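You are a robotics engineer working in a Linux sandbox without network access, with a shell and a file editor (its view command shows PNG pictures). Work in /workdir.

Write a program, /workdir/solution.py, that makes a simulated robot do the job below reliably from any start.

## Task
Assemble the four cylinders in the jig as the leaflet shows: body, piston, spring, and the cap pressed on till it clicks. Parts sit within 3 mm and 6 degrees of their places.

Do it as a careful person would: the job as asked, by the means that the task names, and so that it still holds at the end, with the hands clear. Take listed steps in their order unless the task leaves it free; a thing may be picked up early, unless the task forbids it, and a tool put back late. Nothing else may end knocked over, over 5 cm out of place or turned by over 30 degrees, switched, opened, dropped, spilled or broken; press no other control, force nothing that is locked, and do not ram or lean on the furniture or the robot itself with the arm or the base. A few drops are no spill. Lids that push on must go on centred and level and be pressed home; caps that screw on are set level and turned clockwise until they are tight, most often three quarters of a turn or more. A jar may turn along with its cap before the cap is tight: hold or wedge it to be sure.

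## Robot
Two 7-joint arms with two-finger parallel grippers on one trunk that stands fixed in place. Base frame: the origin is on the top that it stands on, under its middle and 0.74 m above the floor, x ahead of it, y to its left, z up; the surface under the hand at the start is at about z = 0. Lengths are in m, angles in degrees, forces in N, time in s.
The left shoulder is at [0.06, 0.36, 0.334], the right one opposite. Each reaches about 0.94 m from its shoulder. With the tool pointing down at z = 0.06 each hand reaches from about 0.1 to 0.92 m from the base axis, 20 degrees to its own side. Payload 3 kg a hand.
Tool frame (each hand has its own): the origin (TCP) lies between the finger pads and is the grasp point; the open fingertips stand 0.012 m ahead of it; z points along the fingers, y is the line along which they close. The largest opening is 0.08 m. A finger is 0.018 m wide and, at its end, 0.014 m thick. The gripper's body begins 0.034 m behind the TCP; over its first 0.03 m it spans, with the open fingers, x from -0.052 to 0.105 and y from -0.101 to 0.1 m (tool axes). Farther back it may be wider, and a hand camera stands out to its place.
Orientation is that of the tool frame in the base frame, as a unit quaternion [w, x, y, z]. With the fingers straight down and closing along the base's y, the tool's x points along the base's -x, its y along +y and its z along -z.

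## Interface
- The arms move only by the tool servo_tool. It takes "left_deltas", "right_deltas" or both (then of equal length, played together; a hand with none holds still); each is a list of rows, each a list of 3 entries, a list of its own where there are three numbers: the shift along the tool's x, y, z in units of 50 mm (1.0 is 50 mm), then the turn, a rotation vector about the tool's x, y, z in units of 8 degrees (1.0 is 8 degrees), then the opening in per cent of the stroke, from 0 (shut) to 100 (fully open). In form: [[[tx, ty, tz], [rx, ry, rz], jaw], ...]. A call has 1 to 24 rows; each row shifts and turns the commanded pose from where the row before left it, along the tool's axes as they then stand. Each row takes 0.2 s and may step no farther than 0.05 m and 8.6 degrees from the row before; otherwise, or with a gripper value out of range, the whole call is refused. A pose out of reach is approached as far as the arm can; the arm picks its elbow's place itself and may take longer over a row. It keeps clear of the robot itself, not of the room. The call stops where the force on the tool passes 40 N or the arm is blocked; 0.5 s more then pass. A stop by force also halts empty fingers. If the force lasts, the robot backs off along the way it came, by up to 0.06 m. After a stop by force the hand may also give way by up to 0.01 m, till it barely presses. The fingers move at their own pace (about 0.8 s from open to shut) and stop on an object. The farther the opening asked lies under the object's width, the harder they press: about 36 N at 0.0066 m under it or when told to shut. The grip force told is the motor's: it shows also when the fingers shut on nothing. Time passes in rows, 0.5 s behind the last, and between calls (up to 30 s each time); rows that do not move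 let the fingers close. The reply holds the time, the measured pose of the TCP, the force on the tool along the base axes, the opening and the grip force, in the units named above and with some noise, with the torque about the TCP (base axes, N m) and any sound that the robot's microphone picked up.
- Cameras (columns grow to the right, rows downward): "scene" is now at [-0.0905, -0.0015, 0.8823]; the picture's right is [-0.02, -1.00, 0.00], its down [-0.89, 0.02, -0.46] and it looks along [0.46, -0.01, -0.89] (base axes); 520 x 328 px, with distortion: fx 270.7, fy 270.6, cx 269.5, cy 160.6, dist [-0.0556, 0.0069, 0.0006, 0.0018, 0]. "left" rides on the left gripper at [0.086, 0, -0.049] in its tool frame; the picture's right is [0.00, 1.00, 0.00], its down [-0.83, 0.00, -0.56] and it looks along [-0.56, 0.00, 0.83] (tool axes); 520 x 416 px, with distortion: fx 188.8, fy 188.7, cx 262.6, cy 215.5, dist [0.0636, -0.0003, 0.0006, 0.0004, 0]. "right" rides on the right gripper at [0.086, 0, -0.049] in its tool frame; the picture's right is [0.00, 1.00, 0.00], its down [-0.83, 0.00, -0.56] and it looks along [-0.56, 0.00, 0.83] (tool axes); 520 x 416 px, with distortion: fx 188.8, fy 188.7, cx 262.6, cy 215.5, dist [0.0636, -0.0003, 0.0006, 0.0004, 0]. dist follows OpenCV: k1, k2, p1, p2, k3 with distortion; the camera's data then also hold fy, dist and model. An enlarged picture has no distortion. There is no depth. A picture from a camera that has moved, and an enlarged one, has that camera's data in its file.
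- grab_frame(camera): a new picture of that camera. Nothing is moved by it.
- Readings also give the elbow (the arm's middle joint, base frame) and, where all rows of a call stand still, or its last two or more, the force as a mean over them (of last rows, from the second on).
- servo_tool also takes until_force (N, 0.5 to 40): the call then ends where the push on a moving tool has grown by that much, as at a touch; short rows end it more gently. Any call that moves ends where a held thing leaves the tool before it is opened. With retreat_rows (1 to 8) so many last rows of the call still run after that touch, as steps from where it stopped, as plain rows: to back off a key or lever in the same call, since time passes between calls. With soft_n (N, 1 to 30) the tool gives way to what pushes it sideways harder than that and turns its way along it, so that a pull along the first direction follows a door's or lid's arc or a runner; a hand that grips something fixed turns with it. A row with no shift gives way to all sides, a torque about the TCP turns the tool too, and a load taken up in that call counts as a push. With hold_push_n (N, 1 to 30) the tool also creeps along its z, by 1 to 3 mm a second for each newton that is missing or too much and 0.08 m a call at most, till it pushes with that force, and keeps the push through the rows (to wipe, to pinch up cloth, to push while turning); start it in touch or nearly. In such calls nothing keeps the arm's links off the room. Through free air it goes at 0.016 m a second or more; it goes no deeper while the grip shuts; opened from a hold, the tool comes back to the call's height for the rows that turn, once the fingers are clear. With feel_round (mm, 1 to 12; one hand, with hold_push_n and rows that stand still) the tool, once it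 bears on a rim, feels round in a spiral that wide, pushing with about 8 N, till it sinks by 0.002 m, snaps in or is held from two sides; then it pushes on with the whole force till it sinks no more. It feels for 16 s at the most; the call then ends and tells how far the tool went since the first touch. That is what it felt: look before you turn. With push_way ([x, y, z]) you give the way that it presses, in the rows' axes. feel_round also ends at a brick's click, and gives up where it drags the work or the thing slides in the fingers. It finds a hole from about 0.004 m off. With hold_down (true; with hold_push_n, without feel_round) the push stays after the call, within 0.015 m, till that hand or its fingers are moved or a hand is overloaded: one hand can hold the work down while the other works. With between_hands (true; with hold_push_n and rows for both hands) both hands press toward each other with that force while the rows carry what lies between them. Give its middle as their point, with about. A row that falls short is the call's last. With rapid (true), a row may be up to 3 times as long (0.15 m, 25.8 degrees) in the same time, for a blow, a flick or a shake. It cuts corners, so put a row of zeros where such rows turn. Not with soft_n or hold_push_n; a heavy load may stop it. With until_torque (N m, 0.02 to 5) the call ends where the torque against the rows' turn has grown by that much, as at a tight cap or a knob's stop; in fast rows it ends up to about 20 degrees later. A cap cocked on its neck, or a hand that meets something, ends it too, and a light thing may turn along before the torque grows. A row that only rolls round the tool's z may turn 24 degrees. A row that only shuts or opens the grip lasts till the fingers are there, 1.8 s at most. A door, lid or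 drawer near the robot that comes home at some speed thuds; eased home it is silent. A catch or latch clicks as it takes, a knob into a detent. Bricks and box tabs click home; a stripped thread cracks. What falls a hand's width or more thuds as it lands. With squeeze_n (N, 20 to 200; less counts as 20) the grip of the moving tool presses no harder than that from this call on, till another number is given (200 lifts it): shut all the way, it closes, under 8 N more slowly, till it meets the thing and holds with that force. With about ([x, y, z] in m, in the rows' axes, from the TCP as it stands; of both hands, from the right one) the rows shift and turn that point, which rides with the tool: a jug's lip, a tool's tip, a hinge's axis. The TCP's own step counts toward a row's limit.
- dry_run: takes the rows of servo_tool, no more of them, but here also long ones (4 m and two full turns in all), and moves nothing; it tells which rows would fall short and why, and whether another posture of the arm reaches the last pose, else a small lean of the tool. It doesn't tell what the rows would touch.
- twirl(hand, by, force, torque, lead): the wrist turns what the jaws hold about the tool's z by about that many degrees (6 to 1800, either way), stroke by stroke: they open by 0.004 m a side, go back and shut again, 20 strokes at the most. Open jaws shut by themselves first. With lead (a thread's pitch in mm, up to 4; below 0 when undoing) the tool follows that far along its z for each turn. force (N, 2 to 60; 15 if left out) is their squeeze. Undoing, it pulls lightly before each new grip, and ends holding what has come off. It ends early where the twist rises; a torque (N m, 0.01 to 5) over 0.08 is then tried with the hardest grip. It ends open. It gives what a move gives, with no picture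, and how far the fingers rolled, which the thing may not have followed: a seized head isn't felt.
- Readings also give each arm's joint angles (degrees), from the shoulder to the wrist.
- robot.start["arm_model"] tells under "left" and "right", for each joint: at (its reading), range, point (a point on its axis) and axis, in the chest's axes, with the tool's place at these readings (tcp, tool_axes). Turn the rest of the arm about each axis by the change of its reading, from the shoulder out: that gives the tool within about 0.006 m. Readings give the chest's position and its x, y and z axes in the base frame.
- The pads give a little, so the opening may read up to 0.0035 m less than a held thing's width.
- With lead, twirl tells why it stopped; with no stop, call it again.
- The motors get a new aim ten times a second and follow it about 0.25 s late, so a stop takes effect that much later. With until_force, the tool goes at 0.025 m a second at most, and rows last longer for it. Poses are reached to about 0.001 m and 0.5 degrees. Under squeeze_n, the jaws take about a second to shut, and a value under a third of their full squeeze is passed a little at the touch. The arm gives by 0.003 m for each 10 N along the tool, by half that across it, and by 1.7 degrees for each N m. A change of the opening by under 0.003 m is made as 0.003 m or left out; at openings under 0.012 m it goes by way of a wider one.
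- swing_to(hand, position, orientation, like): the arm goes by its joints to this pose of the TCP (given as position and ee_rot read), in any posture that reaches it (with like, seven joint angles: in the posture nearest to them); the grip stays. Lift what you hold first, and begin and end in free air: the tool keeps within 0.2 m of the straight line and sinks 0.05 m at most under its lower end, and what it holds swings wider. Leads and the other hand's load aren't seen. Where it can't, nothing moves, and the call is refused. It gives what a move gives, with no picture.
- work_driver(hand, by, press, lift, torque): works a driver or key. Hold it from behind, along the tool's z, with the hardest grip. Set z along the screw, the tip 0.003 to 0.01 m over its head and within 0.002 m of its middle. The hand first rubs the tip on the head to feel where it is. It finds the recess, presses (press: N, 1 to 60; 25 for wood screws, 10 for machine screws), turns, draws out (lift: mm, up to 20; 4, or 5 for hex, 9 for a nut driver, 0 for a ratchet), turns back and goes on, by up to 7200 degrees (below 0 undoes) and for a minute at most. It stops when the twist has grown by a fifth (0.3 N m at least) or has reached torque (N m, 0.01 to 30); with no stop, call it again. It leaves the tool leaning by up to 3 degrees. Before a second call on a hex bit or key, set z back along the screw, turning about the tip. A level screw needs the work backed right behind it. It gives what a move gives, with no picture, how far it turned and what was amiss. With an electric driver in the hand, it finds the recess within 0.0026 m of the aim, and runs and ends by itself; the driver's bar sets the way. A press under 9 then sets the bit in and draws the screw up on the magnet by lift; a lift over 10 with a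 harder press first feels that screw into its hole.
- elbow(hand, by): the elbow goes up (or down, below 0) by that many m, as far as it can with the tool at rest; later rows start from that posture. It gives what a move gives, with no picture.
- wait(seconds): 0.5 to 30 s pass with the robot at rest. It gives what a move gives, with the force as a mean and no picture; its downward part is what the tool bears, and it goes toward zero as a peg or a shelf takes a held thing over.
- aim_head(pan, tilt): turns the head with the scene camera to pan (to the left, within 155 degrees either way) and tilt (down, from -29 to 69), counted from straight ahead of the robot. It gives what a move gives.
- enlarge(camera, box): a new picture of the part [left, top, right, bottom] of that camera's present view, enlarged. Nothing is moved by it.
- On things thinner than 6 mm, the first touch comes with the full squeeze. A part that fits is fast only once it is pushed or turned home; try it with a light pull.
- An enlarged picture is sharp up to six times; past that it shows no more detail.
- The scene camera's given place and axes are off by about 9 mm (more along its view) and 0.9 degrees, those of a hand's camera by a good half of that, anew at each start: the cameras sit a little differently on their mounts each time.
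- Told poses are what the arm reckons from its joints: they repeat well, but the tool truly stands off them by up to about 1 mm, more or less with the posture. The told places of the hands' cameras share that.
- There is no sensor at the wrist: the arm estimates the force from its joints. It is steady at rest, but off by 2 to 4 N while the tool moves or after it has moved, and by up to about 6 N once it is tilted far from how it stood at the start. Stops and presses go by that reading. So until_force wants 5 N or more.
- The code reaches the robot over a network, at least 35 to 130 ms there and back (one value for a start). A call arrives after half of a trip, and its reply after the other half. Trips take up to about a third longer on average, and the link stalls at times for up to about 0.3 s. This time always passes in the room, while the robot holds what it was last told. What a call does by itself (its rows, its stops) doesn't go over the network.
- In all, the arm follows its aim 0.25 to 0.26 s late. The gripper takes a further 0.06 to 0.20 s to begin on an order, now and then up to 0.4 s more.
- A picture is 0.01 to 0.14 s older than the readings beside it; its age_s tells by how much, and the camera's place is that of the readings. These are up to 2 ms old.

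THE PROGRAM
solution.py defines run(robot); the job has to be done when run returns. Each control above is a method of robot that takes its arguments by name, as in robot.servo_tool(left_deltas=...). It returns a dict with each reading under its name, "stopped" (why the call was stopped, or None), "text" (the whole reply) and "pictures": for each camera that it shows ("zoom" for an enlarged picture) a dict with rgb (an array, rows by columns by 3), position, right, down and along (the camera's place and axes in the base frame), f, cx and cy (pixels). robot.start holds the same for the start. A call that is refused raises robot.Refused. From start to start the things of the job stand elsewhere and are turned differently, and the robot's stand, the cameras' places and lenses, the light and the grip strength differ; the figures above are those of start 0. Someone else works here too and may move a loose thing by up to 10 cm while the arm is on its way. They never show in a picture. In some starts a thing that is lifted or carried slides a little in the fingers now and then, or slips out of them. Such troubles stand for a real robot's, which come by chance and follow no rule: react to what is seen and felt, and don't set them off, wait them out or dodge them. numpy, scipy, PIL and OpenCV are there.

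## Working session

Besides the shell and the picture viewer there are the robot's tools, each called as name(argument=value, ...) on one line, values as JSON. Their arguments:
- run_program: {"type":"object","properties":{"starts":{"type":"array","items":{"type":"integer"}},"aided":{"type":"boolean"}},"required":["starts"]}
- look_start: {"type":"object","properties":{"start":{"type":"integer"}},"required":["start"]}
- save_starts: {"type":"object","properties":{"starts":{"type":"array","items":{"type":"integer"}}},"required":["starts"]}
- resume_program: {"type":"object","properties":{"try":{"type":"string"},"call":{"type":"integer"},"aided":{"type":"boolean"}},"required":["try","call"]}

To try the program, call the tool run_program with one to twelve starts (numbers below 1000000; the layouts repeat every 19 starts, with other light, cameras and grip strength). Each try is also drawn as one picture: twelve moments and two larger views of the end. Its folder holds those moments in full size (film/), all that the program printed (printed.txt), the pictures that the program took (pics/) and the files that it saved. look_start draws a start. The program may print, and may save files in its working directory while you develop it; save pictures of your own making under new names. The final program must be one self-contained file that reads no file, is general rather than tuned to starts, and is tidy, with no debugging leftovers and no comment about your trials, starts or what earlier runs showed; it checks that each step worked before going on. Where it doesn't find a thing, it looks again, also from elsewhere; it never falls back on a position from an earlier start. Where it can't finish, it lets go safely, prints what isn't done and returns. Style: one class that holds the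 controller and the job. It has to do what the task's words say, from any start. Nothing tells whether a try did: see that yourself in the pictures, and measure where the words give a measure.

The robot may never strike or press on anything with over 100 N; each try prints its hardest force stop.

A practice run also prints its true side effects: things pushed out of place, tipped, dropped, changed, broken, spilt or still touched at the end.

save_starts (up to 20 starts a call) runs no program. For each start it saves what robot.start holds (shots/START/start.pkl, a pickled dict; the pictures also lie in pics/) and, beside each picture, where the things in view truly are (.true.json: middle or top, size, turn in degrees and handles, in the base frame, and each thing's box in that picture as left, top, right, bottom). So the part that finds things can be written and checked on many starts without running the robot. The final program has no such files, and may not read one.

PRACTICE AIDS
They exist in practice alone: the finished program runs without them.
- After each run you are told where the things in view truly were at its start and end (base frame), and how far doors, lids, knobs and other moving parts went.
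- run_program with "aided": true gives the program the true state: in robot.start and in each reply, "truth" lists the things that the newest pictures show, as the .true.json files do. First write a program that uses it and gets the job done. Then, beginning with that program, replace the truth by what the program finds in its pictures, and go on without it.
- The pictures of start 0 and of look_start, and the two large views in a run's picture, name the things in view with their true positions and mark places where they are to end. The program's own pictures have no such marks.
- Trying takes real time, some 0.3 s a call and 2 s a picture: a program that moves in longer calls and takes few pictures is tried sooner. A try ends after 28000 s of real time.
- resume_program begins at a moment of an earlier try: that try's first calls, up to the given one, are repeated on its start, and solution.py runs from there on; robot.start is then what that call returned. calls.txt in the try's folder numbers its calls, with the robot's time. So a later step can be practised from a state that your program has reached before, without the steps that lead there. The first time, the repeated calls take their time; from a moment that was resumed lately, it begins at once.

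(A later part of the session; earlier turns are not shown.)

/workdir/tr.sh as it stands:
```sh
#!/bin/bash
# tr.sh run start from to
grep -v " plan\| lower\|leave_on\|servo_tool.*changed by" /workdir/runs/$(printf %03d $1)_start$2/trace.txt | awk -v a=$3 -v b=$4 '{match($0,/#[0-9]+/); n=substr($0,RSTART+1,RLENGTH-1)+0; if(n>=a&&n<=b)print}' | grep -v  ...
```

run_program(starts=[100,101,102,103,104,105,106,107], aided=true)

```text
start 100: the program ran to its end; ended at 1273 s after 824 calls; force stops 0; side effects: none; picture: runs/029_start100/film.png
truly, at the start (base frame, m): black cylinder body middle [0.388, 0.181, 0.043], turned 93.0 degrees; small silver piston middle [0.404, -0.262, 0.024], turned -90.0 degrees; red cylinder body middle [0.469, 0.305, 0.017], turned -80.0 degrees; large black piston middle [0.284, -0.261, 0.024], turned -90.0 degrees; return spring middle [0.484, -0.006, 0.007], turned 131.0 degrees; silver cylinder body middle [0.327, 0.28, 0.017], turned -80.0 degrees; large black piston middle [0.464, -0.262, 0.024], turned -90.0 degrees; return spring middle [0.575, -0.365, 0.007], turned 88.0 degrees; black cylinder body middle [0.398, 0.292, 0.017], turned -80.0 degrees; small silver piston middle [0.344, -0.261, 0.024], turned -90.0 degrees; blue end cap middle [0.316, -0.39, 0.01], turned -89.0 degrees; blue end cap middle [0.384, -0.389, 0.01], turned -89.0 degrees; blue end cap middle [0.452, -0.387, 0.01], turned -89.0 degrees; blue end cap middle [0.52, -0.386, 0.01], turned -89.0 degrees; leaflet middle [0.642, -0.08, 0.133], turned -90.0 degrees; pressure gauge middle [0.473, 0.437, 0.027], turned -90.0 degrees
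truly, at the end (base frame, m): black cylinder body middle [0.298, 0.082, 0.027], turned 108.0 degrees; small silver piston middle [0.298, 0.082, 0.037], turned -45.0 degrees; return spring middle [0.299, 0.082, 0.029], turned 145.0 degrees; red cylinder body middle [0.298, 0.014, 0.027], turned -105.0 degrees; large black piston middle [0.299, 0.014, 0.037], turned -107.0 degrees; return spring middle [0.3, 0.014, 0.029], turned 159.0 degrees; silver cylinder body middle [0.176, 0.051, 0.013], turned -14.0 degrees; large black piston middle [0.471, -0.264, 0.024], turned -90.0 degrees; return spring middle [0.575, -0.365, 0.007], turned 88.0 degrees; black cylinder body middle [0.298, -0.122, 0.027], turned -158.0 degrees; small silver piston middle [0.298, -0.122, 0.037], turned -57.0 degrees; return spring middle [0.3, -0.121, 0.029], turned -169.0 degrees; blue end cap middle [0.298, 0.083, 0.043], turned -28.0 degrees; blue end cap middle [0.299, 0.014, 0.043], turned -45.0 degrees; blue end cap middle [0.298, -0.122, 0.043], turned -14.0 degrees; blue end cap middle [0.52, -0.386, 0.01], turned -89.0 degrees
Not done: cylinder 3 from the left lacks silver body, black piston, spring, cap.
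  slip #145 red body travel [363, 163, 120] -> [357, 309, 24] tilt 90
  slip #304 silver body travel [347, 54, 98] -> [320, 205, 20] tilt 92
  slip #549 silver piston grip [399, -260, 82] -> [402, -260, 24] tilt 0
  slip #596 black piston lower [298, 13, 80] -> [299, 14, 37] tilt 0
  slip #617 silver piston insert [299, -120, 99] -> [298, -122, 37] tilt 0
  slip #683 spring grip [372, -325, 38] -> [372, -316, 7] tilt 90
stacks [4, 4, 0, 4] pressed [0, 1, 3] calls 824 pics 236 time 1273.3 bumps 0 insert@143 search_near@148 put_down@178 measure@187 search_near@190 measure@200 search_near@205 measure@212 search_near@215 put_down@237 put_down@258 insert@302 search_near@307 search_near@324 search_near@344 put_down@365 measure@372 search_near@375 measure@382 search_near@385 search_near@404 search_near@413 search_near@433 search_near@441 search_near@471 search_near@490 measure@530 search_near@533 search_near@550 insert@589 search_near@600 insert@611 search_near@622 search_near@667 search_near@684 put_down@701

start 101: the program ran to its end; ended at 1502 s after 1041 calls; force stops 0; side effects: vt coil3 tipped; vt gauge tipped; vt coil3 was pushed out of place; vt gauge was pushed out of place; picture: runs/029_start101/film.png
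truly, at the start (base frame, m): black cylinder body middle [0.375, 0.281, 0.041], turned -85.0 degrees; small silver piston middle [0.339, -0.136, 0.024], turned -80.0 degrees; red cylinder body middle [0.443, 0.42, 0.017], turned -68.0 degrees; large black piston middle [0.221, -0.157, 0.024], turned -80.0 degrees; return spring middle [0.515, 0.184, 0.007], turned -172.0 degrees; silver cylinder body middle [0.31, 0.367, 0.017], turned -68.0 degrees; large black piston middle [0.398, -0.126, 0.024], turned -80.0 degrees; black cylinder body middle [0.377, 0.393, 0.017], turned -68.0 degrees; small silver piston middle [0.28, -0.146, 0.024], turned -80.0 degrees; blue end cap middle [0.232, -0.309, 0.01], turned -81.0 degrees; blue end cap middle [0.299, -0.298, 0.01], turned -81.0 degrees; blue end cap middle [0.367, -0.287, 0.01], turned -81.0 degrees; blue end cap middle [0.434, -0.276, 0.01], turned -81.0 degrees; leaflet middle [0.646, 0.026, 0.133], turned -92.0 degrees; pressure gauge middle [0.473, 0.537, 0.027], turned -90.0 degrees; green air coupling middle [0.473, 0.593, 0.027], turned -90.0 degrees
truly, at the end (base frame, m): black cylinder body middle [0.297, 0.182, 0.027], turned -97.0 degrees; small silver piston middle [0.373, 0.011, 0.008], turned -4.0 degrees; red cylinder body middle [0.298, 0.114, 0.027], turned -129.0 degrees; large black piston middle [0.298, 0.114, 0.037], turned -66.0 degrees; return spring middle [0.187, 0.133, 0.007], turned 80.0 degrees; silver cylinder body middle [0.298, 0.046, 0.027], turned -38.0 degrees; large black piston middle [0.185, 0.073, 0.009], turned 77.0 degrees; black cylinder body middle [0.163, -0.058, 0.02], turned -90.0 degrees; blue end cap middle [0.232, -0.309, 0.01], turned -81.0 degrees; blue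 end cap middle [0.298, 0.114, 0.043], turned -111.0 degrees; blue end cap middle [0.297, 0.182, 0.043], turned 120.0 degrees; blue end cap middle [0.434, -0.276, 0.01], turned -81.0 degrees
Not done: cylinder 3 from the left lacks black piston, spring, cap.
 Not done: cylinder 4 from the left lacks black body, silver piston, spring, cap.
  slip #138 black body lower [301, 187, 59] -> [298, 182, 27] tilt 0
  slip #552 silver piston travel [354, 88, 120] -> [371, 15, 8] tilt 103
  slip #607 black piston travel [299, 114, 98] -> [368, 86, 9] tilt 108
  slip #708 black piston travel [287, 74, 119] -> [185, 73, 9] tilt 108
  slip #902 spring travel [292, 118, 94] -> [187, 133, 7] tilt 90
stacks [4, 4, 1, 0] pressed [0, 1] calls 1041 pics 362 time 1502.3 bumps 0 insert@131 search_near@143 insert@196 search_near@200 search_near@221 put_down@243 search_near@252 search_near@277 put_down@299 measure@308 search_near@311 measure@318 search_near@329 search_near@348 measure@355 search_near@366 search_near@388 search_all@410 measure@450 search_near@453 search_all@475 put_down@528 insert@550 search_near@555 insert@603 search_near@624 search_near@683 put_down@706 search_near@721 search_near@749 search_all@771 search_near@852 insert@898 search_near@911 search_near@928 ease_off@1000

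start 102: the program ran to its end; ended at 1306 s after 905 calls; force stops 0; side effects: none; picture: runs/029_start102/film.png
truly, at the start (base frame, m): black cylinder body middle [0.368, 0.18, 0.041], turned -90.0 degrees; small silver piston middle [0.33, -0.215, 0.024], turned -84.0 degrees; red cylinder body middle [0.458, 0.327, 0.017], turned -90.0 degrees; large black piston middle [0.211, -0.227, 0.024], turned -84.0 degrees; return spring middle [0.536, 0.281, 0.007], turned -65.0 degrees; silver cylinder body middle [0.314, 0.327, 0.017], turned -90.0 degrees; large black piston middle [0.39, -0.21, 0.024], turned -84.0 degrees; black cylinder body middle [0.386, 0.327, 0.017], turned -90.0 degrees; small silver piston middle [0.271, -0.221, 0.024], turned -84.0 degrees; blue end cap middle [0.288, -0.359, 0.01], turned -91.0 degrees; blue end cap middle [0.356, -0.36, 0.01], turned -91.0 degrees; blue end cap middle [0.424, -0.362, 0.01], turned -91.0 degrees; blue end cap middle [0.492, -0.363, 0.01], turned -91.0 degrees; leaflet middle [0.634, -0.082, 0.133], turned -89.0 degrees; pressure gauge middle [0.473, 0.437, 0.027], turned -90.0 degrees; green air coupling middle [0.473, 0.493, 0.027], turned -90.0 degrees
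truly, at the end (base frame, m): black cylinder body middle [0.299, 0.082, 0.027], turned -88.0 degrees; red cylinder body middle [0.297, 0.014, 0.027], turned -45.0 degrees; large black piston middle [0.211, -0.227, 0.024], turned -84.0 degrees; return spring middle [0.553, 0.308, 0.007], turned -21.0 degrees; silver cylinder body middle [0.176, -0.161, 0.02], turned 95.0 degrees; black cylinder body middle [0.298, -0.122, 0.027], turned -147.0 degrees; small silver piston middle [0.299, -0.122, 0.037], turned -98.0 degrees; blue end cap middle [0.299, 0.082, 0.042], turned -32.0 degrees; blue end cap middle [0.297, 0.014, 0.043], turned -61.0 degrees; blue end cap middle [0.298, -0.122, 0.043], turned -31.0 degrees; blue end cap middle [0.492, -0.363, 0.01], turned -91.0 degrees
Not done: cylinder 3 from the left lacks silver body, black piston, spring, cap.
  slip #129 black body lower [299, 81, 43] -> [298, 82, 27] tilt 0
  slip #165 silver body travel [238, -4, 116] -> [176, -161, 20] tilt 90
  slip #517 black body travel [380, 216, 80] -> [392, 323, 17] tilt 0
  slip #583 black piston lower [299, 12, 86] -> [298, 14, 37] tilt 0
  slip #621 spring travel [295, 79, 112] -> [241, 31, 7] tilt 90
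  slip #690 spring travel [515, 231, 151] -> [553, 308, 7] tilt 90
  slip #752 spring travel [228, 7, 94] -> [196, -21, 7] tilt 90
stacks [4, 4, 0, 4] pressed [0, 1, 3] calls 905 pics 294 time 1305.8 bumps 0 insert@161 search_near@175 search_near@200 search_all@220 search_near@261 search_near@276 measure@296 search_near@299 measure@309 search_near@314 search_all@336 search_near@398 measure@407 search_near@410 search_near@436 search_near@473 search_near@492 search_near@500 insert@515 search_near@520 insert@576 search_near@587 insert@617 search_near@641 insert@688 search_near@693 insert@711 put_down@713 put_down@750 search_near@758 put_down@773

start 103: the program ran to its end; ended at 2535 s after 1786 calls; force stops 3, the hardest at 40 N; side effects: none; picture: runs/029_start103/film.png
truly, at the start (base frame, m): black cylinder body middle [0.368, 0.23, 0.041], turned -90.0 degrees; small silver piston middle [0.426, -0.205, 0.024], turned -94.0 degrees; red cylinder body middle [0.431, 0.362, 0.017], turned -95.0 degrees; large black piston middle [0.307, -0.196, 0.024], turned -94.0 degrees; return spring middle [0.486, 0.268, 0.011], turned 65.0 degrees; silver cylinder body middle [0.287, 0.375, 0.017], turned -95.0 degrees; large black piston middle [0.486, -0.21, 0.024], turned -94.0 degrees; return spring middle [0.418, 0.146, 0.007], turned -122.0 degrees; black cylinder body middle [0.359, 0.369, 0.017], turned -95.0 degrees; small silver piston middle [0.367, -0.201, 0.024], turned -94.0 degrees; blue end cap middle [0.271, -0.335, 0.01], turned -101.0 degrees; blue end cap middle [0.338, -0.348, 0.01], turned -101.0 degrees; blue end cap middle [0.405, -0.361, 0.01], turned -101.0 degrees; blue end cap middle [0.471, -0.374, 0.01],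 turned -101.0 degrees; leaflet middle [0.642, -0.03, 0.133], turned -90.0 degrees; pressure gauge middle [0.473, 0.487, 0.027], turned -90.0 degrees
truly, at the end (base frame, m): black cylinder body middle [0.298, -0.072, 0.027], turned -149.0 degrees; small silver piston middle [0.298, -0.073, 0.037], turned -98.0 degrees; red cylinder body middle [0.299, 0.064, 0.027], turned -155.0 degrees; large black piston middle [0.299, 0.065, 0.037], turned -117.0 degrees; return spring middle [0.299, -0.074, 0.029], turned -25.0 degrees; silver cylinder body middle [0.518, -0.022, 0.013], turned 170.0 degrees; large black piston middle [0.486, -0.211, 0.024], turned -94.0 degrees; return spring middle [0.297, 0.132, 0.029], turned -88.0 degrees; black cylinder body middle [0.297, 0.132, 0.027], turned -17.0 degrees; small silver piston middle [0.297, 0.132, 0.037], turned -20.0 degrees; return spring middle [0.369, -0.062, 0.007], turned -102.0 degrees; blue end cap middle [0.299, 0.064, 0.043], turned 133.0 degrees; blue end cap middle [0.299, -0.073, 0.045], turned 152.0 degrees; blue end cap middle [0.405, -0.361, 0.01], turned -101.0 degrees; blue end cap middle [0.471, -0.374, 0.01], turned -101.0 degrees
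Not done: cylinder 1 from the left lacks cap.
 Not done: cylinder 3 from the left lacks silver body, black piston, spring, cap.
 Not done: cylinder 4 from the left lacks its cap's click.
  slip #129 black body travel [299, 133, 66] -> [296, 308, 18] tilt 18
  slip #173 red body grip [430, 360, 63] -> [431, 362, 17] tilt 0
  slip #222 silver body travel [337, -72, 116] -> [518, -22, 13] tilt 180
  slip #653 black body travel [299, -72, 91] -> [326, -141, 19] tilt 22
  slip #698 silver piston travel [300, 132, 99] -> [322, 255, 20] tilt 0
  slip #752 black piston lower [298, 64, 80] -> [298, 64, 37] tilt 0
  slip #807 spring lower [298, 64, 78] -> [173, 25, 7] tilt 0
  slip #856 cap travel [298, 132, 96] -> [356, 142, 6] tilt 0
  slip #1572 cap travel [318, -147, 126] -> [300, -130, 13] tilt 159
stacks [3, 4, 0, 4] pressed [1] calls 1786 pics 517 time 2534.7 bumps 0 insert@125 search_near@138 search_near@174 insert@218 search_near@234 measure@259 search_near@263 search_near@285 measure@292 search_near@303 search_all@325 ease_off@366 search_near@365 measure@389 search_near@392 measure@399 search_near@402 measure@409 search_near@414 search_near@433 search_near@454 measure@463 search_near@466 search_near@488 search_near@526 measure@535 search_near@547 measure@570 search_near@574 search_all@594 insert@647 search_near@659 insert@694 search_near@707 insert@745 search_near@756 insert@800 search_near@811 put_down@820 insert@852 search_near@873 search_near@917 search_near@949 search_near@979 search_near@1011 search_near@1039 search_near@1071 search_near@1099 search_near@1135 search_near@1171 search_near@1200 search_near@1230 search_near@1267 search_near@1300 search_near@1334 search_near@1361 search_near@1390 search_near@1421 search_near@1456 search_near@1488 search_near@1519 insert@1568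 search_near@1582 ease_off@1785

start 104: the program ran to its end; ended at 1483 s after 979 calls; force stops 0; side effects: none; picture: runs/029_start104/film.png
truly, at the start (base frame, m): black cylinder body middle [0.318, 0.28, 0.041], turned -90.0 degrees; small silver piston middle [0.31, -0.155, 0.024], turned -90.0 degrees; return spring middle [0.389, -0.056, 0.007], turned 128.0 degrees; red cylinder body middle [0.456, 0.389, 0.017], turned -91.0 degrees; large black piston middle [0.19, -0.155, 0.024], turned -90.0 degrees; return spring middle [0.301, 0.112, 0.007], turned -167.0 degrees; silver cylinder body middle [0.312, 0.391, 0.017], turned -91.0 degrees; large black piston middle [0.37, -0.155, 0.024], turned -90.0 degrees; return spring middle [0.446, 0.101, 0.007], turned 20.0 degrees; black cylinder body middle [0.384, 0.39, 0.017], turned -91.0 degrees; small silver piston middle [0.25, -0.155, 0.024], turned -90.0 degrees; blue end cap middle [0.212, -0.305, 0.01], turned -81.0 degrees; blue end cap middle [0.279, -0.294, 0.01], turned -81.0 degrees; blue end cap middle [0.347, -0.284, 0.01], turned -81.0 degrees; blue end cap middle [0.414, -0.274, 0.01], turned -81.0 degrees; leaflet middle [0.592, 0.02, 0.133], turned -90.0 degrees
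truly, at the end (base frame, m): black cylinder body middle [0.357, 0.227, 0.02], turned 97.0 degrees; small silver piston middle [0.31, -0.155, 0.024], turned -90.0 degrees; return spring middle [0.25, 0.046, 0.029], turned 160.0 degrees; red cylinder body middle [0.249, 0.114, 0.027], turned 180.0 degrees; large black piston middle [0.248, 0.114, 0.037], turned -79.0 degrees; silver cylinder body middle [0.248, 0.046, 0.027], turned 31.0 degrees; large black piston middle [0.249, 0.046, 0.037], turned -104.0 degrees; return spring middle [0.446, 0.101, 0.007], turned 20.0 degrees; black cylinder body middle [0.249, 0.182, 0.027], turned -122.0 degrees; small silver piston middle [0.248, 0.183, 0.037], turned -77.0 degrees; blue end cap middle [0.248, 0.046, 0.042], turned -144.0 degrees; blue end cap middle [0.248, 0.115, 0.043], turned -81.0 degrees; blue end cap middle [0.249, 0.183, 0.043], turned 149.0 degrees; blue end cap middle [0.414, -0.274, 0.01], turned -81.0 degrees
Not done: cylinder 4 from the left lacks black body, silver piston, spring, cap.
  slip #133 black body travel [287, 250, 116] -> [357, 227, 20] tilt 90
  slip #211 silver body travel [268, 122, 117] -> [316, 182, 13] tilt 0
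  slip #573 silver piston grip [253, -168, 81] -> [250, -156, 24] tilt 0
  slip #614 black piston travel [255, 75, 110] -> [242, -24, 34] tilt 0
  slip #684 spring travel [248, 184, 89] -> [304, 166, 7] tilt 0
  slip #735 spring grip [134, 194, 38] -> [130, 196, 7] tilt 0
  slip #795 cap travel [249, 184, 97] -> [305, 138, 6] tilt 0
  slip #867 cap grip [278, -286, 61] -> [280, -292, 10] tilt 0
  slip #927 cap travel [249, 46, 96] -> [322, 69, 9] tilt 14
stacks [4, 4, 4, 0] pressed [0, 1, 2] calls 979 pics 325 time 1482.9 bumps 0 insert@131 search_near@143 insert@207 search_near@221 measure@246 search_near@249 search_near@266 measure@275 search_near@280 search_near@316 search_near@337 search_near@345 search_all@365 search_near@419 measure@441 search_near@445 measure@453 search_near@456 search_near@475 search_near@485 search_all@505 search_near@556 search_near@574 insert@612 search_near@629 insert@680 search_near@699 search_near@736 insert@791 search_near@812 search_near@868 ease_off@912 insert@923 search_near@936

start 105: the program ran to its end; ended at 1099 s after 712 calls; force stops 0; side effects: none; picture: runs/029_start105/film.png
truly, at the start (base frame, m): black cylinder body middle [0.368, 0.28, 0.041], turned -90.0 degrees; small silver piston middle [0.402, -0.134, 0.024], turned -85.0 degrees; red cylinder body middle [0.404, 0.429, 0.017], turned -84.0 degrees; large black piston middle [0.283, -0.145, 0.024], turned -85.0 degrees; return spring middle [0.417, -0.073, 0.007], turned 0.0 degrees; silver cylinder body middle [0.261, 0.414, 0.017], turned -84.0 degrees; large black piston middle [0.462, -0.129, 0.024], turned -85.0 degrees; return spring middle [0.485, -0.067, 0.007], turned -156.0 degrees; black cylinder body middle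 [0.333, 0.421, 0.017], turned -84.0 degrees; small silver piston middle [0.343, -0.14, 0.024], turned -85.0 degrees; blue end cap middle [0.22, -0.279, 0.01], turned -110.0 degrees; blue end cap middle [0.284, -0.302, 0.01], turned -110.0 degrees; blue end cap middle [0.348, -0.326, 0.01], turned -110.0 degrees; blue end cap middle [0.412, -0.349, 0.01], turned -110.0 degrees; leaflet middle [0.642, 0.02, 0.133], turned -90.0 degrees; spring holder middle [0.413, 0.08, 0.009], turned -90.0 degrees
truly, at the end (base frame, m): black cylinder body middle [0.298, 0.182, 0.027], turned -104.0 degrees; small silver piston middle [0.298, -0.022, 0.037], turned -41.0 degrees; red cylinder body middle [0.298, 0.114, 0.027], turned -141.0 degrees; large black piston middle [0.298, 0.114, 0.037], turned -41.0 degrees; return spring middle [0.297, 0.046, 0.029], turned -15.0 degrees; silver cylinder body middle [0.298, 0.046, 0.027], turned -38.0 degrees; large black piston middle [0.297, 0.046, 0.037], turned -114.0 degrees; return spring middle [0.299, -0.022, 0.029], turned 113.0 degrees; black cylinder body middle [0.298, -0.022, 0.027], turned 1.0 degrees; small silver piston middle [0.299, 0.182, 0.037], turned -54.0 degrees; return spring middle [0.298, 0.114, 0.029], turned 161.0 degrees; blue end cap middle [0.299, 0.182, 0.043], turned -138.0 degrees; blue end cap middle [0.298, 0.115, 0.043], turned 127.0 degrees; blue end cap middle [0.298, 0.046, 0.043], turned -33.0 degrees; blue end cap middle [0.298, -0.022, 0.043], turned -94.0 degrees
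  slip #155 red body travel [382, 244, 93] -> [384, 355, 13] tilt 0
  slip #217 black body travel [385, 36, 118] -> [368, 193, 13] tilt 0
  slip #285 black piston grip [288, -140, 82] -> [287, -141, 24] tilt 0
  slip #350 silver piston grip [402, -135, 81] -> [402, -134, 24] tilt 0
  slip #397 spring lower [299, 182, 77] -> [373, 133, 119] tilt 8
  slip #428 spring grip [417, -74, 51] -> [416, -73, 7] tilt 0
  slip #504 cap grip [235, -270, 55] -> [235, -270, 10] tilt 0
  slip #569 cap travel [353, 59, 126] -> [370, 39, 9] tilt 13
  slip #692 cap lower [298, -23, 81]
stacks [4, 4, 4, 4] pressed [0, 1, 2, 3] calls 712 pics 187 time 1099.2 bumps 0 insert@153 search_near@158 insert@215 search_near@220 search_near@286 search_near@351 insert@390 search_near@401 search_near@429 put_down@470 search_near@505 insert@567 search_near@595 insert@685 search_near@696

start 106: the program ran to its end; ended at 1224 s after 844 calls; force stops 2, the hardest at 40 N; side effects: none; picture: runs/029_start106/film.png
truly, at the start (base frame, m): black cylinder body middle [0.375, 0.276, 0.041], turned -89.0 degrees; small silver piston middle [0.335, -0.144, 0.024], turned -90.0 degrees; return spring middle [0.378, -0.052, 0.007], turned -168.0 degrees; red cylinder body middle [0.499, 0.418, 0.017], turned -81.0 degrees; large black piston middle [0.215, -0.143, 0.024], turned -90.0 degrees; silver cylinder body middle [0.357, 0.396, 0.017], turned -81.0 degrees; large black piston middle [0.395, -0.144, 0.024], turned -90.0 degrees; return spring middle [0.458, -0.134, 0.007], turned -73.0 degrees; black cylinder body middle [0.428, 0.407, 0.017], turned -81.0 degrees; small silver piston middle [0.275, -0.143, 0.024], turned -90.0 degrees; return spring middle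 [0.355, 0.077, 0.007], turned 41.0 degrees; blue end cap middle [0.202, -0.276, 0.01], turned -110.0 degrees; blue end cap middle [0.266, -0.3, 0.01], turned -110.0 degrees; blue end cap middle [0.33, -0.323, 0.01], turned -110.0 degrees; blue end cap middle [0.394, -0.346, 0.01], turned -110.0 degrees; leaflet middle [0.639, 0.032, 0.133], turned -89.0 degrees
truly, at the end (base frame, m): black cylinder body middle [0.298, 0.183, 0.027], turned -105.0 degrees; small silver piston middle [0.298, -0.022, 0.037], turned -63.0 degrees; return spring middle [0.332, 0.093, 0.021], turned -141.0 degrees; red cylinder body middle [0.298, 0.114, 0.027], turned -141.0 degrees; large black piston middle [0.299, 0.114, 0.037], turned -73.0 degrees; silver cylinder body middle [0.514, 0.155, 0.013], turned 133.0 degrees; large black piston middle [0.397, -0.14, 0.024], turned -87.0 degrees; return spring middle [0.298, -0.022, 0.029], turned -21.0 degrees; black cylinder body middle [0.298, -0.022, 0.027], turned 174.0 degrees; small silver piston middle [0.298, 0.183, 0.037], turned -61.0 degrees; blue end cap middle [0.298, 0.183, 0.043], turned -110.0 degrees; blue end cap middle [0.298, 0.114, 0.043], turned -139.0 degrees; blue end cap middle [0.298, -0.022, 0.043], turned -157.0 degrees; blue end cap middle [0.394, -0.346, 0.01], turned -110.0 degrees
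Not done: cylinder 3 from the left lacks silver body, black piston, spring, cap.
  slip #170 silver body travel [411, 114, 110] -> [514, 155, 13] tilt 180
  slip #543 silver piston lower [299, -22, 81] -> [299, -21, 37] tilt 0
  slip #565 spring insert [297, 183, 91] -> [368, 74, 119] tilt 8
  slip #585 spring travel [296, 115, 90] -> [332, 93, 21] tilt 0
  slip #800 cap travel [328, -323, 150] -> [328, -323, 10] tilt 0
stacks [4, 4, 0, 4] pressed [0, 1, 3] calls 844 pics 279 time 1224.2 bumps 1 insert@168 search_near@173 search_near@198 measure@207 search_near@218 measure@230 search_near@241 measure@261 search_near@272 measure@279 search_near@290 search_near@317 measure@340 search_near@352 search_near@379 measure@399 search_near@402 measure@412 search_near@424 measure@447 search_near@459 insert@536 search_near@547 insert@559 search_near@571 insert@581 search_near@594 search_near@622 search_near@670 insert@798 search_near@805

start 107: the program ran to its end; ended at 1892 s after 1371 calls; force stops 0; side effects: none; picture: runs/029_start107/film.png
truly, at the start (base frame, m): black cylinder body middle [0.368, 0.08, 0.041], turned -90.0 degrees; return spring middle [0.488, -0.178, 0.007], turned -169.0 degrees; red cylinder body middle [0.387, 0.221, 0.017], turned -73.0 degrees; large black piston middle [0.277, -0.322, 0.024], turned -83.0 degrees; silver cylinder body middle [0.249, 0.179, 0.017], turned -73.0 degrees; large black piston middle [0.456, -0.3, 0.024], turned -83.0 degrees; black cylinder body middle [0.318, 0.2, 0.017], turned -73.0 degrees; return spring middle [0.479, -0.103, 0.007], turned -103.0 degrees; blue end cap middle [0.279, -0.528, 0.01], turned -68.0 degrees; blue end cap middle [0.342, -0.502, 0.01], turned -68.0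 degrees; blue end cap middle [0.405, -0.476, 0.01], turned -68.0 degrees; leaflet middle [0.642, -0.18, 0.133], turned -90.0 degrees; pressure gauge middle [0.473, 0.337, 0.027], turned -90.0 degrees; green air coupling middle [0.473, 0.393, 0.027], turned -90.0 degrees; long green tray middle [0.366, -0.311, 0.005], turned -83.0 degrees; fittings holder middle [0.473, 0.385, 0.009], turned -90.0 degrees
truly, at the end (base frame, m): black cylinder body middle [0.298, -0.018, 0.027], turned -105.0 degrees; small silver piston middle [0.43, -0.314, 0.012], turned -117.0 degrees; return spring middle [0.488, -0.178, 0.007], turned -169.0 degrees; red cylinder body middle [0.297, -0.086, 0.027], turned -102.0 degrees; large black piston middle [-0.031, -0.135, 0.009], turned -115.0 degrees; return spring middle [0.296, -0.085, 0.029], turned 49.0 degrees; silver cylinder body middle [0.299, 0.04, 0.013], turned -38.0 degrees; large black piston middle [0.297, -0.086, 0.037], turned -110.0 degrees; return spring middle [0.324, 0.102, 0.007], turned 168.0 degrees; black cylinder body middle [0.298, -0.223, 0.027], turned -79.0 degrees; small silver piston middle [0.298, -0.018, 0.037], turned -71.0 degrees; return spring middle [0.479, -0.103, 0.007], turned -103.0 degrees; blue end cap middle [0.216, -0.554, 0.01], turned -68.0 degrees; blue end cap middle [0.279, -0.528, 0.01], turned -68.0 degrees; blue end cap middle [0.342, -0.502, 0.01], turned -68.0 degrees; blue end cap middle [0.297, -0.086, 0.043], turned 22.0 degrees
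Not done: cylinder 1 from the left lacks spring, cap.
 Not done: cylinder 3 from the left lacks silver body, black piston, spring, cap.
 Not done: cylinder 4 from the left lacks silver piston, spring, cap.
  slip #170 red body lower [298, -88, 53] -> [298, -85, 27] tilt 0
  slip #184 silver body travel [297, -22, 93] -> [290, 40, 19] tilt 26
  slip #375 black body travel [353, 151, 114] -> [326, 197, 17] tilt 0
  slip #432 silver piston travel [355, -176, 104] -> [397, -244, 20] tilt 0
  slip #497 black piston travel [281, -76, 106] -> [374, -84, 108] tilt 8
  slip #557 silver piston travel [373, -272, 115] -> [430, -314, 12] tilt 103
  slip #921 spring travel [297, 60, 126] -> [263, 37, 7] tilt 0
  slip #1324 cap grip [411, -478, 60] -> [409, -477, 10] tilt 0
stacks [2, 4, 0, 1] pressed [1] calls 1371 pics 509 time 1892.0 bumps 0 search_near@125 insert@163 search_near@174 insert@182 search_near@187 measure@194 search_near@199 search_near@218 search_near@226 search_near@234 measure@241 search_near@244 search_near@262 measure@274 search_near@278 search_near@297 measure@306 search_near@309 measure@317 search_near@322 search_near@345 insert@373 search_near@378 insert@393 search_near@397 insert@430 search_near@443 insert@493 search_near@507 insert@555 search_near@568 search_all@590 search_all@667 search_all@755 measure@838 search_near@852 measure@875 search_near@887 insert@917 search_near@931 search_near@958 search_near@990 search_near@1014 search_near@1041 search_near@1072 search_near@1099 search_near@1120 search_near@1150 search_near@1174 search_near@1203 search_near@1227 search_near@1265 put_down@1284 search_near@1325
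```

```bash
cd /workdir && ./tr.sh 29 100 143 530 220
```

```text
SLIP #145 red body travel [363, 163, 120]
    #143-147 t=196 measure[right, [<seat [298.2, 14.3, 14.0] UP>], 0.0060, 74.9998] -> [<seat [298.6, 15.1, 14.0] UP>]
  #143-147 t=196 insert[right, 1] -> False
  #147-148 t=198 search_seats[right, red body, [363.2, 163.2, 120.0]] -> None stacks [1, 0, 0, 0] clicked []
  #148-168 t=213 search_near[right, red body, [363.2, 163.2, 120.0]] -> None <red body [345.4, 315.1, 22.1] ax[0.92, -0.39, 0.0]>
    #168-172 t=225 measure[right, [<red body [345.4, 315.1, 22.1] ax[0.92, -0.39, 0.0]>], 0.0180, 171.8871] -> [<red body [346.0, 314.3, 22.1] ax[0.92, -0.39, 0.0]>] | off truth [0.5, 0.4, -1.9] tilt 90
    #172-178 t=236 grip[<red body [346.0, 314.3, 22.1] ax[0.92, -0.39, 0.0]>, right, [366.3, 305.7, 30.4], R(yaw 172 tilt -20)] -> None held <red body [-16.7, -5.7, 15.5] ax[0.91, 0.26, -0.33]> holds True
  #180 swing_to REFUSED it found no way there; nothing moved
  #178-187 t=250 put_down[right] -> None
#168-187 t=250 add_part[1] -> None stacks [1, 0, 0, 0] clicked []
    #187-189 t=254 measure[right, [<red body [164.3, 55.0, 0.0] UP>], 0.0180, -0.0000] -> None
  #189-190 t=256 search_seats[right, red body, [164.3, 55.0, 0.0]] -> None stacks [1, 0, 0, 0] clicked []
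  #190-197 t=260 search_near[right, red body, [164.3, 55.0, 0.0]] -> None <red body [159.4, 60.2, 0.2] UP>
#187-197 t=260 add_part[1] -> None stacks [1, 0, 0, 0] clicked []
    #200-204 t=272 measure[left, [<red body [159.4, 60.2, 0.2] UP>], 0.0180, -45.0000] -> None
  #204-205 t=274 search_seats[left, red body, [159.4, 60.2, 0.2]] -> None stacks [1, 0, 0, 0] clicked []
  #205-212 t=278 search_near[left, red body, [159.4, 60.2, 0.2]] -> None <red body [158.5, 58.9, -0.7] UP>
#197-212 t=278 add_part[1] -> None stacks [1, 0, 0, 0] clicked []
    #212-214 t=283 measure[left, [<red body [158.5, 58.9, -0.7] UP>], 0.0180, 165.0000] -> None
  #214-215 t=284 search_seats[left, red body, [158.5, 58.9, -0.7]] -> None stacks [1, 0, 0, 0] clicked []
  #215-222 t=288 search_near[left, red body, [158.5, 58.9, -0.7]] -> None <red body [158.5, 58.9, 22.6] ax[0.0, 0.0, -1.0]>
#212-222 t=288 add_part[1] -> None stacks [1, 0, 0, 0] clicked []
    #225-229 t=301 measure[right, [<red body [158.5, 58.9, 22.6] ax[0.0, 0.0, -1.0]>], 0.0180, -135.0000] -> [<red body [159.5, 60.0, 22.6] ax[0.0, -0.0, -1.0]>] | off truth [1.5, 1.0, -2.9] tilt 180
    #229-237 t=320 grip[<red body [159.5, 60.0, 22.6] ax[0.0, -0.0, -1.0]>, right, [159.5, 60.0, 13.5], R(yaw -135 tilt -20)] -> None held <red body [-2.7, 0.0, -7.4] ax[0.34, -0.0, 0.94]> holds True
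  #237-244 t=335 put_down[right] -> None
#222-244 t=335 add_part[1] -> None stacks [1, 0, 0, 0] clicked []
        #247-247 t=344 travel[left, [208.7, 109.1, 102.4], R(yaw 60 tilt 22)] -> False
    #247-250 t=352 measure[left, [<red body [184.0, 67.0, 20.0] ax[-0.51, -0.86, 0.0]>], 0.0180, 59.5685] -> [<red body [186.8, 74.9, 20.0] ax[-0.51, -0.86, 0.0]>] | off truth [-0.5, 0.1, 0.0] tilt 90
    #250-258 t=371 grip[<red body [186.8, 74.9, 20.0] ax[-0.51, -0.86, 0.0]>, left, [175.7, 55.9, 28.4], R(yaw 60 tilt -20)] -> None held <red body [-18.0, 0.0, 16.2] ax[0.94, -0.0, -0.34]> holds True
  #260 swing_to REFUSED it found no way there; nothing moved
  #261 swing_to REFUSED it found no way there; nothing moved
  #258-272 t=394 put_down[left] -> None
#244-272 t=394 add_part[1] -> None stacks [1, 0, 0, 0] clicked []
    #272-274 t=397 measure[left, [<red body [200.5, 41.6, 0.0] UP>], 0.0180, -75.0000] -> [<red body [199.7, 48.7, 0.0] UP>] | off truth [-0.3, -0.3, -0.5] tilt 0
    #274-280 t=408 grip[<red body [199.7, 48.7, 0.0] UP>, left, [199.7, 48.7, 29.9], R(yaw -75 tilt 15)] -> None held <red body [-7.3, -0.1, 29.1] ax[0.26, 0.0, -0.97]> holds True
    #280-282 t=410 measure[left, [<seat [298.6, 15.1, 14.0] UP>], 0.0060, -59.9644] -> [<seat [297.8, 13.5, 14.0] UP>]
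    #283-284 t=412 line_up -> [298.0, 13.6, 14.0] held <red body [-7.2, 0.3, 28.7] ax[0.26, 0.0, -0.97]> holds True | off truth [-0.3, -0.4, 0.1] tilt 1 was <red body [-7.3, -0.1, 29.1] ax[0.26, 0.0, -0.97]> shift [0.2, 
  #280-287 t=417 insert[left, 1] -> True
#272-290 t=420 add_part[1] -> None stacks [1, 1, 0, 0] clicked []
    #293-296 t=435 measure[right, [<silver body [327.5, 279.4, 3.0] UP>], 0.0180, 15.0000] -> [<silver body [318.6, 273.4, 3.0] UP>] | off truth [0.6, 1.4, -1.5] tilt 0
    #296-302 t=446 grip[<silver body [318.6, 273.4, 3.0] UP>, right, [318.6, 273.4, 31.0], R(yaw 30 tilt 0)] -> None held <silver body [0.3, 0.1, 28.5] ax[-0.01, -0.0, -1.0]> holds True
SLIP #304 silver body travel [347, 54, 98]
    #302-306 t=451 measure[right, [<seat [298.1, -53.7, 14.0] UP>], 0.0060, -29.9989] -> [<seat [299.5, -52.8, 14.0] UP>]
  #302-306 t=451 insert[right, 2] -> False
  #306-307 t=453 search_seats[right, silver body, [347.0, 54.0, 98.2]] -> None stacks [1, 1, 0, 0] clicked []
  #307-314 t=458 search_near[right, silver body, [347.0, 54.0, 98.2]] -> None <silver body [423.9, 172.6, 50.1] ax[-1.0, 0.02, 0.0]>
#290-314 t=458 add_part[2] -> None stacks [1, 1, 0, 0] clicked []
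    #314-316 t=464 measure[right, [<silver body [423.9, 172.6, 50.1] ax[-1.0, 0.02, 0.0]>], 0.0180, -1.3468] -> [<silver body [429.2, 177.8, 50.1] ax[-1.0, 0.04, 0.0]>] | off truth [96.7, -26.6, 30.1] tilt 92
    #316-323 t=478 grip[<silver body [429.2, 177.8, 50.1] ax[-1.0, 0.04, 0.0]>, right, [407.2, 178.7, 58.4], R(yaw -2 tilt -20)] -> None held None holds False
  #323-324 t=480 search_seats[right, silver body, [423.9, 172.6, 50.1]] -> None stacks [1, 1, 0, 0] clicked []
  #324-331 t=484 search_near[right, silver body, [423.9, 172.6, 50.1]] -> None <silver body [371.3, 180.8, 58.3] ax[1.0, 0.0, 0.0]>
#314-331 t=484 add_part[2] -> None stacks [1, 1, 0, 0] clicked []
    #333-336 t=501 measure[left, [<silver body [371.3, 180.8, 58.3] ax[1.0, 0.0, 0.0]>], 0.0180, -179.8628] -> [<silver body [370.9, 180.2, 58.3] ax[1.0, 0.0, 0.0]>] | off truth [63.4, -24.8, 38.3] tilt 92
    #336-343 t=516 grip[<silver body [370.9, 180.2, 58.3] ax[1.0, 0.0, 0.0]>, left, [392.9, 180.2, 65.7], R(yaw -180 tilt -10)] -> None held None holds False
  #343-344 t=518 search_seats[left, silver body, [371.3, 180.8, 58.3]] -> None stacks [1, 1, 0, 0] clicked []
  #344-353 t=528 search_near[left, silver body, [371.3, 180.8, 58.3]] -> None <silver body [308.1, 207.3, 20.3] ax[0.98, -0.21, 0.0]>
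#331-353 t=528 add_part[2] -> None stacks [1, 1, 0, 0] clicked []
    #356-359 t=544 measure[right, [<silver body [308.1, 207.3, 20.3] ax[0.98, -0.21, 0.0]>], 0.0180, 167.7861] -> [<silver body [308.1, 208.2, 20.3] ax[0.98, -0.2, 0.0]>] | off truth [0.4, 0.7, 0.3] tilt 92
    #359-365 t=555 grip[<silver body [308.1, 208.2, 20.3] ax[0.98, -0.2, 0.0]>, right, [326.8, 204.4, 27.7], R(yaw 169 tilt -10)] -> None held <silver body [-18.1, 0.1, 11.2] ax[0.98, -0.01, -0.17]> holds True
  #365-372 t=568 put_down[right] -> None
#353-372 t=568 add_part[2] -> None stacks [1, 1, 0, 0] clicked []
    #372-374 t=570 measure[right, [<silver body [182.2, 62.3, 0.0] UP>], 0.0180, 60.0000] -> None
  #374-375 t=572 search_seats[right, silver body, [182.2, 62.3, 0.0]] -> None stacks [1, 1, 0, 0] clicked []
  #375-382 t=577 search_near[right, silver body, [182.2, 62.3, 0.0]] -> None <silver body [277.2, 98.3, 24.8] ax[-1.0, -0.01, 0.0]>
#372-382 t=577 add_part[2] -> None stacks [1, 1, 0, 0] clicked []
    #382-384 t=581 measure[right, [<silver body [277.2, 98.3, 24.8] ax[-1.0, -0.01, 0.0]>], 0.0180, 0.4136] -> None
  #384-385 t=582 search_seats[right, silver body, [277.2, 98.3, 24.8]] -> None stacks [1, 1, 0, 0] clicked []
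  #385-392 t=586 search_near[right, silver body, [277.2, 98.3, 24.8]] -> None <silver body [417.6, 173.6, 43.4] ax[-0.01, 1.0, 0.0]>
#382-392 t=586 add_part[2] -> None stacks [1, 1, 0, 0] clicked []
    #392-395 t=597 measure[right, [<silver body [417.6, 173.6, 43.4] ax[-0.01, 1.0, 0.0]>], 0.0180, 105.5240] -> [<silver body [421.6, 180.6, 43.4] ax[-0.01, 1.0, 0.0]>] | off truth [245.5, 142.1, 30.4] tilt 180
    #395-403 t=610 grip[<silver body [421.6, 180.6, 43.4] ax[-0.01, 1.0, 0.0]>, right, [419.5, 209.3, 52.4], R(yaw 106 tilt 42)] -> None held None holds False
  #403-404 t=612 search_seats[right, silver body, [417.6, 173.6, 43.4]] -> None stacks [1, 1, 0, 0] clicked []
  #404-412 t=621 search_near[right, silver body, [417.6, 173.6, 43.4]] -> None <silver body [558.1, 126.4, 44.2] ax[0.02, 1.0, 0.0]>
#392-412 t=621 add_part[2] -> None stacks [1, 1, 0, 0] clicked []
  #412-413 t=626 search_seats[right, silver body, [558.1, 126.4, 44.2]] -> None stacks [1, 1, 0, 0] clicked []
  #413-420 t=630 search_near[right, silver body, [558.1, 126.4, 44.2]] -> None <silver body [427.6, 179.0, 48.7] ax[0.08, -1.0, 0.0]>
#412-420 t=630 add_part[2] -> None stacks [1, 1, 0, 0] clicked []
    #423-426 t=645 measure[left, [<silver body [427.6, 179.0, 48.7] ax[0.08, -1.0, 0.0]>], 0.0180, -100.3250] -> [<silver body [423.9, 181.5, 48.7] ax[-0.03, -1.0, 0.0]>] | off truth [247.5, 118.0, 35.7] tilt 180
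    #426-432 t=654 grip[<silver body [423.9, 181.5, 48.7] ax[-0.03, -1.0, 0.0]>, left, [422.3, 156.6, 57.6], R(yaw -107 tilt 42)] -> None held None holds False
  #432-433 t=656 search_seats[left, silver body, [427.6, 179.0, 48.7]] -> None stacks [1, 1, 0, 0] clicked []
  #433-440 t=662 search_near[left, silver body, [427.6, 179.0, 48.7]] -> None <silver body [572.2, 120.0, 24.6] ax[0.04, 1.0, 0.0]>
#420-440 t=662 add_part[2] -> None stacks [1, 1, 0, 0] clicked []
  #440-441 t=666 search_seats[left, silver body, [572.2, 120.0, 24.6]] -> None stacks [1, 1, 0, 0] clicked []
  #441-461 t=682 search_near[left, silver body, [572.2, 120.0, 24.6]] -> None <silver body [546.2, 181.3, 110.1] ax[0.06, 1.0, 0.0]>
#440-461 t=682 add_part[2] -> None stacks [1, 1, 0, 0] clicked []
    #461-463 t=690 measure[left, [<silver body [546.2, 181.3, 110.1] ax[0.06, 1.0, 0.0]>], 0.0180, -78.5042] -> [<silver body [546.8, 178.4, 110.1] ax[-0.01, 1.0, 0.0]>] | off truth [370.7, 139.9, 97.1] tilt 180
    #463-470 t=708 grip[<silver body [546.8, 178.4, 110.1] ax[-0.01, 1.0, 0.0]>, left, [546.6, 200.4, 118.4], R(yaw -75 tilt -20)] -> None held None holds False
  #470-471 t=710 search_seats[left, silver body, [546.2, 181.3, 110.1]] -> None stacks [1, 1, 0, 0] clicked []
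  #471-480 t=718 search_near[left, silver body, [546.2, 181.3, 110.1]] -> None <silver body [534.9, 179.5, 88.3] ax[-0.0, 1.0, 0.0]>
#461-480 t=718 add_part[2] -> None stacks [1, 1, 0, 0] clicked []
    #480-483 t=729 measure[left, [<silver body [534.9, 179.5, 88.3] ax[-0.0, 1.0, 0.0]>], 0.0180, -74.7456] -> [<silver body [552.0, 179.2, 88.3] ax[-0.01, 1.0, 0.0]>] | off truth [375.9, 140.7, 75.3] tilt 180
    #483-489 t=738 grip[<silver body [552.0, 179.2, 88.3] ax[-0.01, 1.0, 0.0]>, left, [551.7, 201.2, 100.6], R(yaw -89 tilt -20)] -> None held None holds False
  #489-490 t=739 search_seats[left, silver body, [534.9, 179.5, 88.3]] -> None stacks [1, 1, 0, 0] clicked []
  #490-512 t=758 search_near[left, silver body, [534.9, 179.5, 88.3]] -> None <silver body [493.2, 240.5, 81.8] ax[-0.2, 0.98, 0.0]>
#480-512 t=758 add_part[2] -> None stacks [1, 1, 0, 0] clicked []
    #512-514 t=766 measure[left, [<black body [398.4, 291.9, 3.0] UP>], 0.0180, -30.0000] -> [<black body [399.9, 292.3, 3.0] UP>] | off truth [-0.1, -0.7, -1.5] tilt 0
    #514-520 t=778 grip[<black body [399.9, 292.3, 3.0] UP>, left, [399.9, 292.3, 32.9], R(yaw -60 tilt 15)] -> None held <black body [-8.0, 0.0, 29.5] ax[0.25, -0.0, -0.97]> holds True
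    #520-522 t=783 measure[left, [<seat [297.9, -121.7, 14.0] UP>], 0.0060, -135.0249] -> [<seat [297.2, -122.6, 14.0] UP>]
    #523-524 t=785 line_up -> [297.3, -122.7, 14.0] held <black body [-7.8, 0.3, 28.6] ax[0.25, -0.0, -0.97]> holds True | off truth [-1.2, -1.0, -0.0] tilt 0 was <black body [-8.0, 0.0, 29.5] ax[0.25, -0.0, -0.97]> shif
  #520-527 t=790 insert[left, 3] -> True
#512-530 t=793 add_part[3] -> None stacks [1, 1, 0, 1] clicked []
    #530-532 t=797 measure[left, [<silver piston [345.5, -260.4, 5.1] UP>], 0.0180, -60.0000] -> None
#530-540 t=803 add_part[0] -> None stacks [1, 1, 0, 1] clicked []
```

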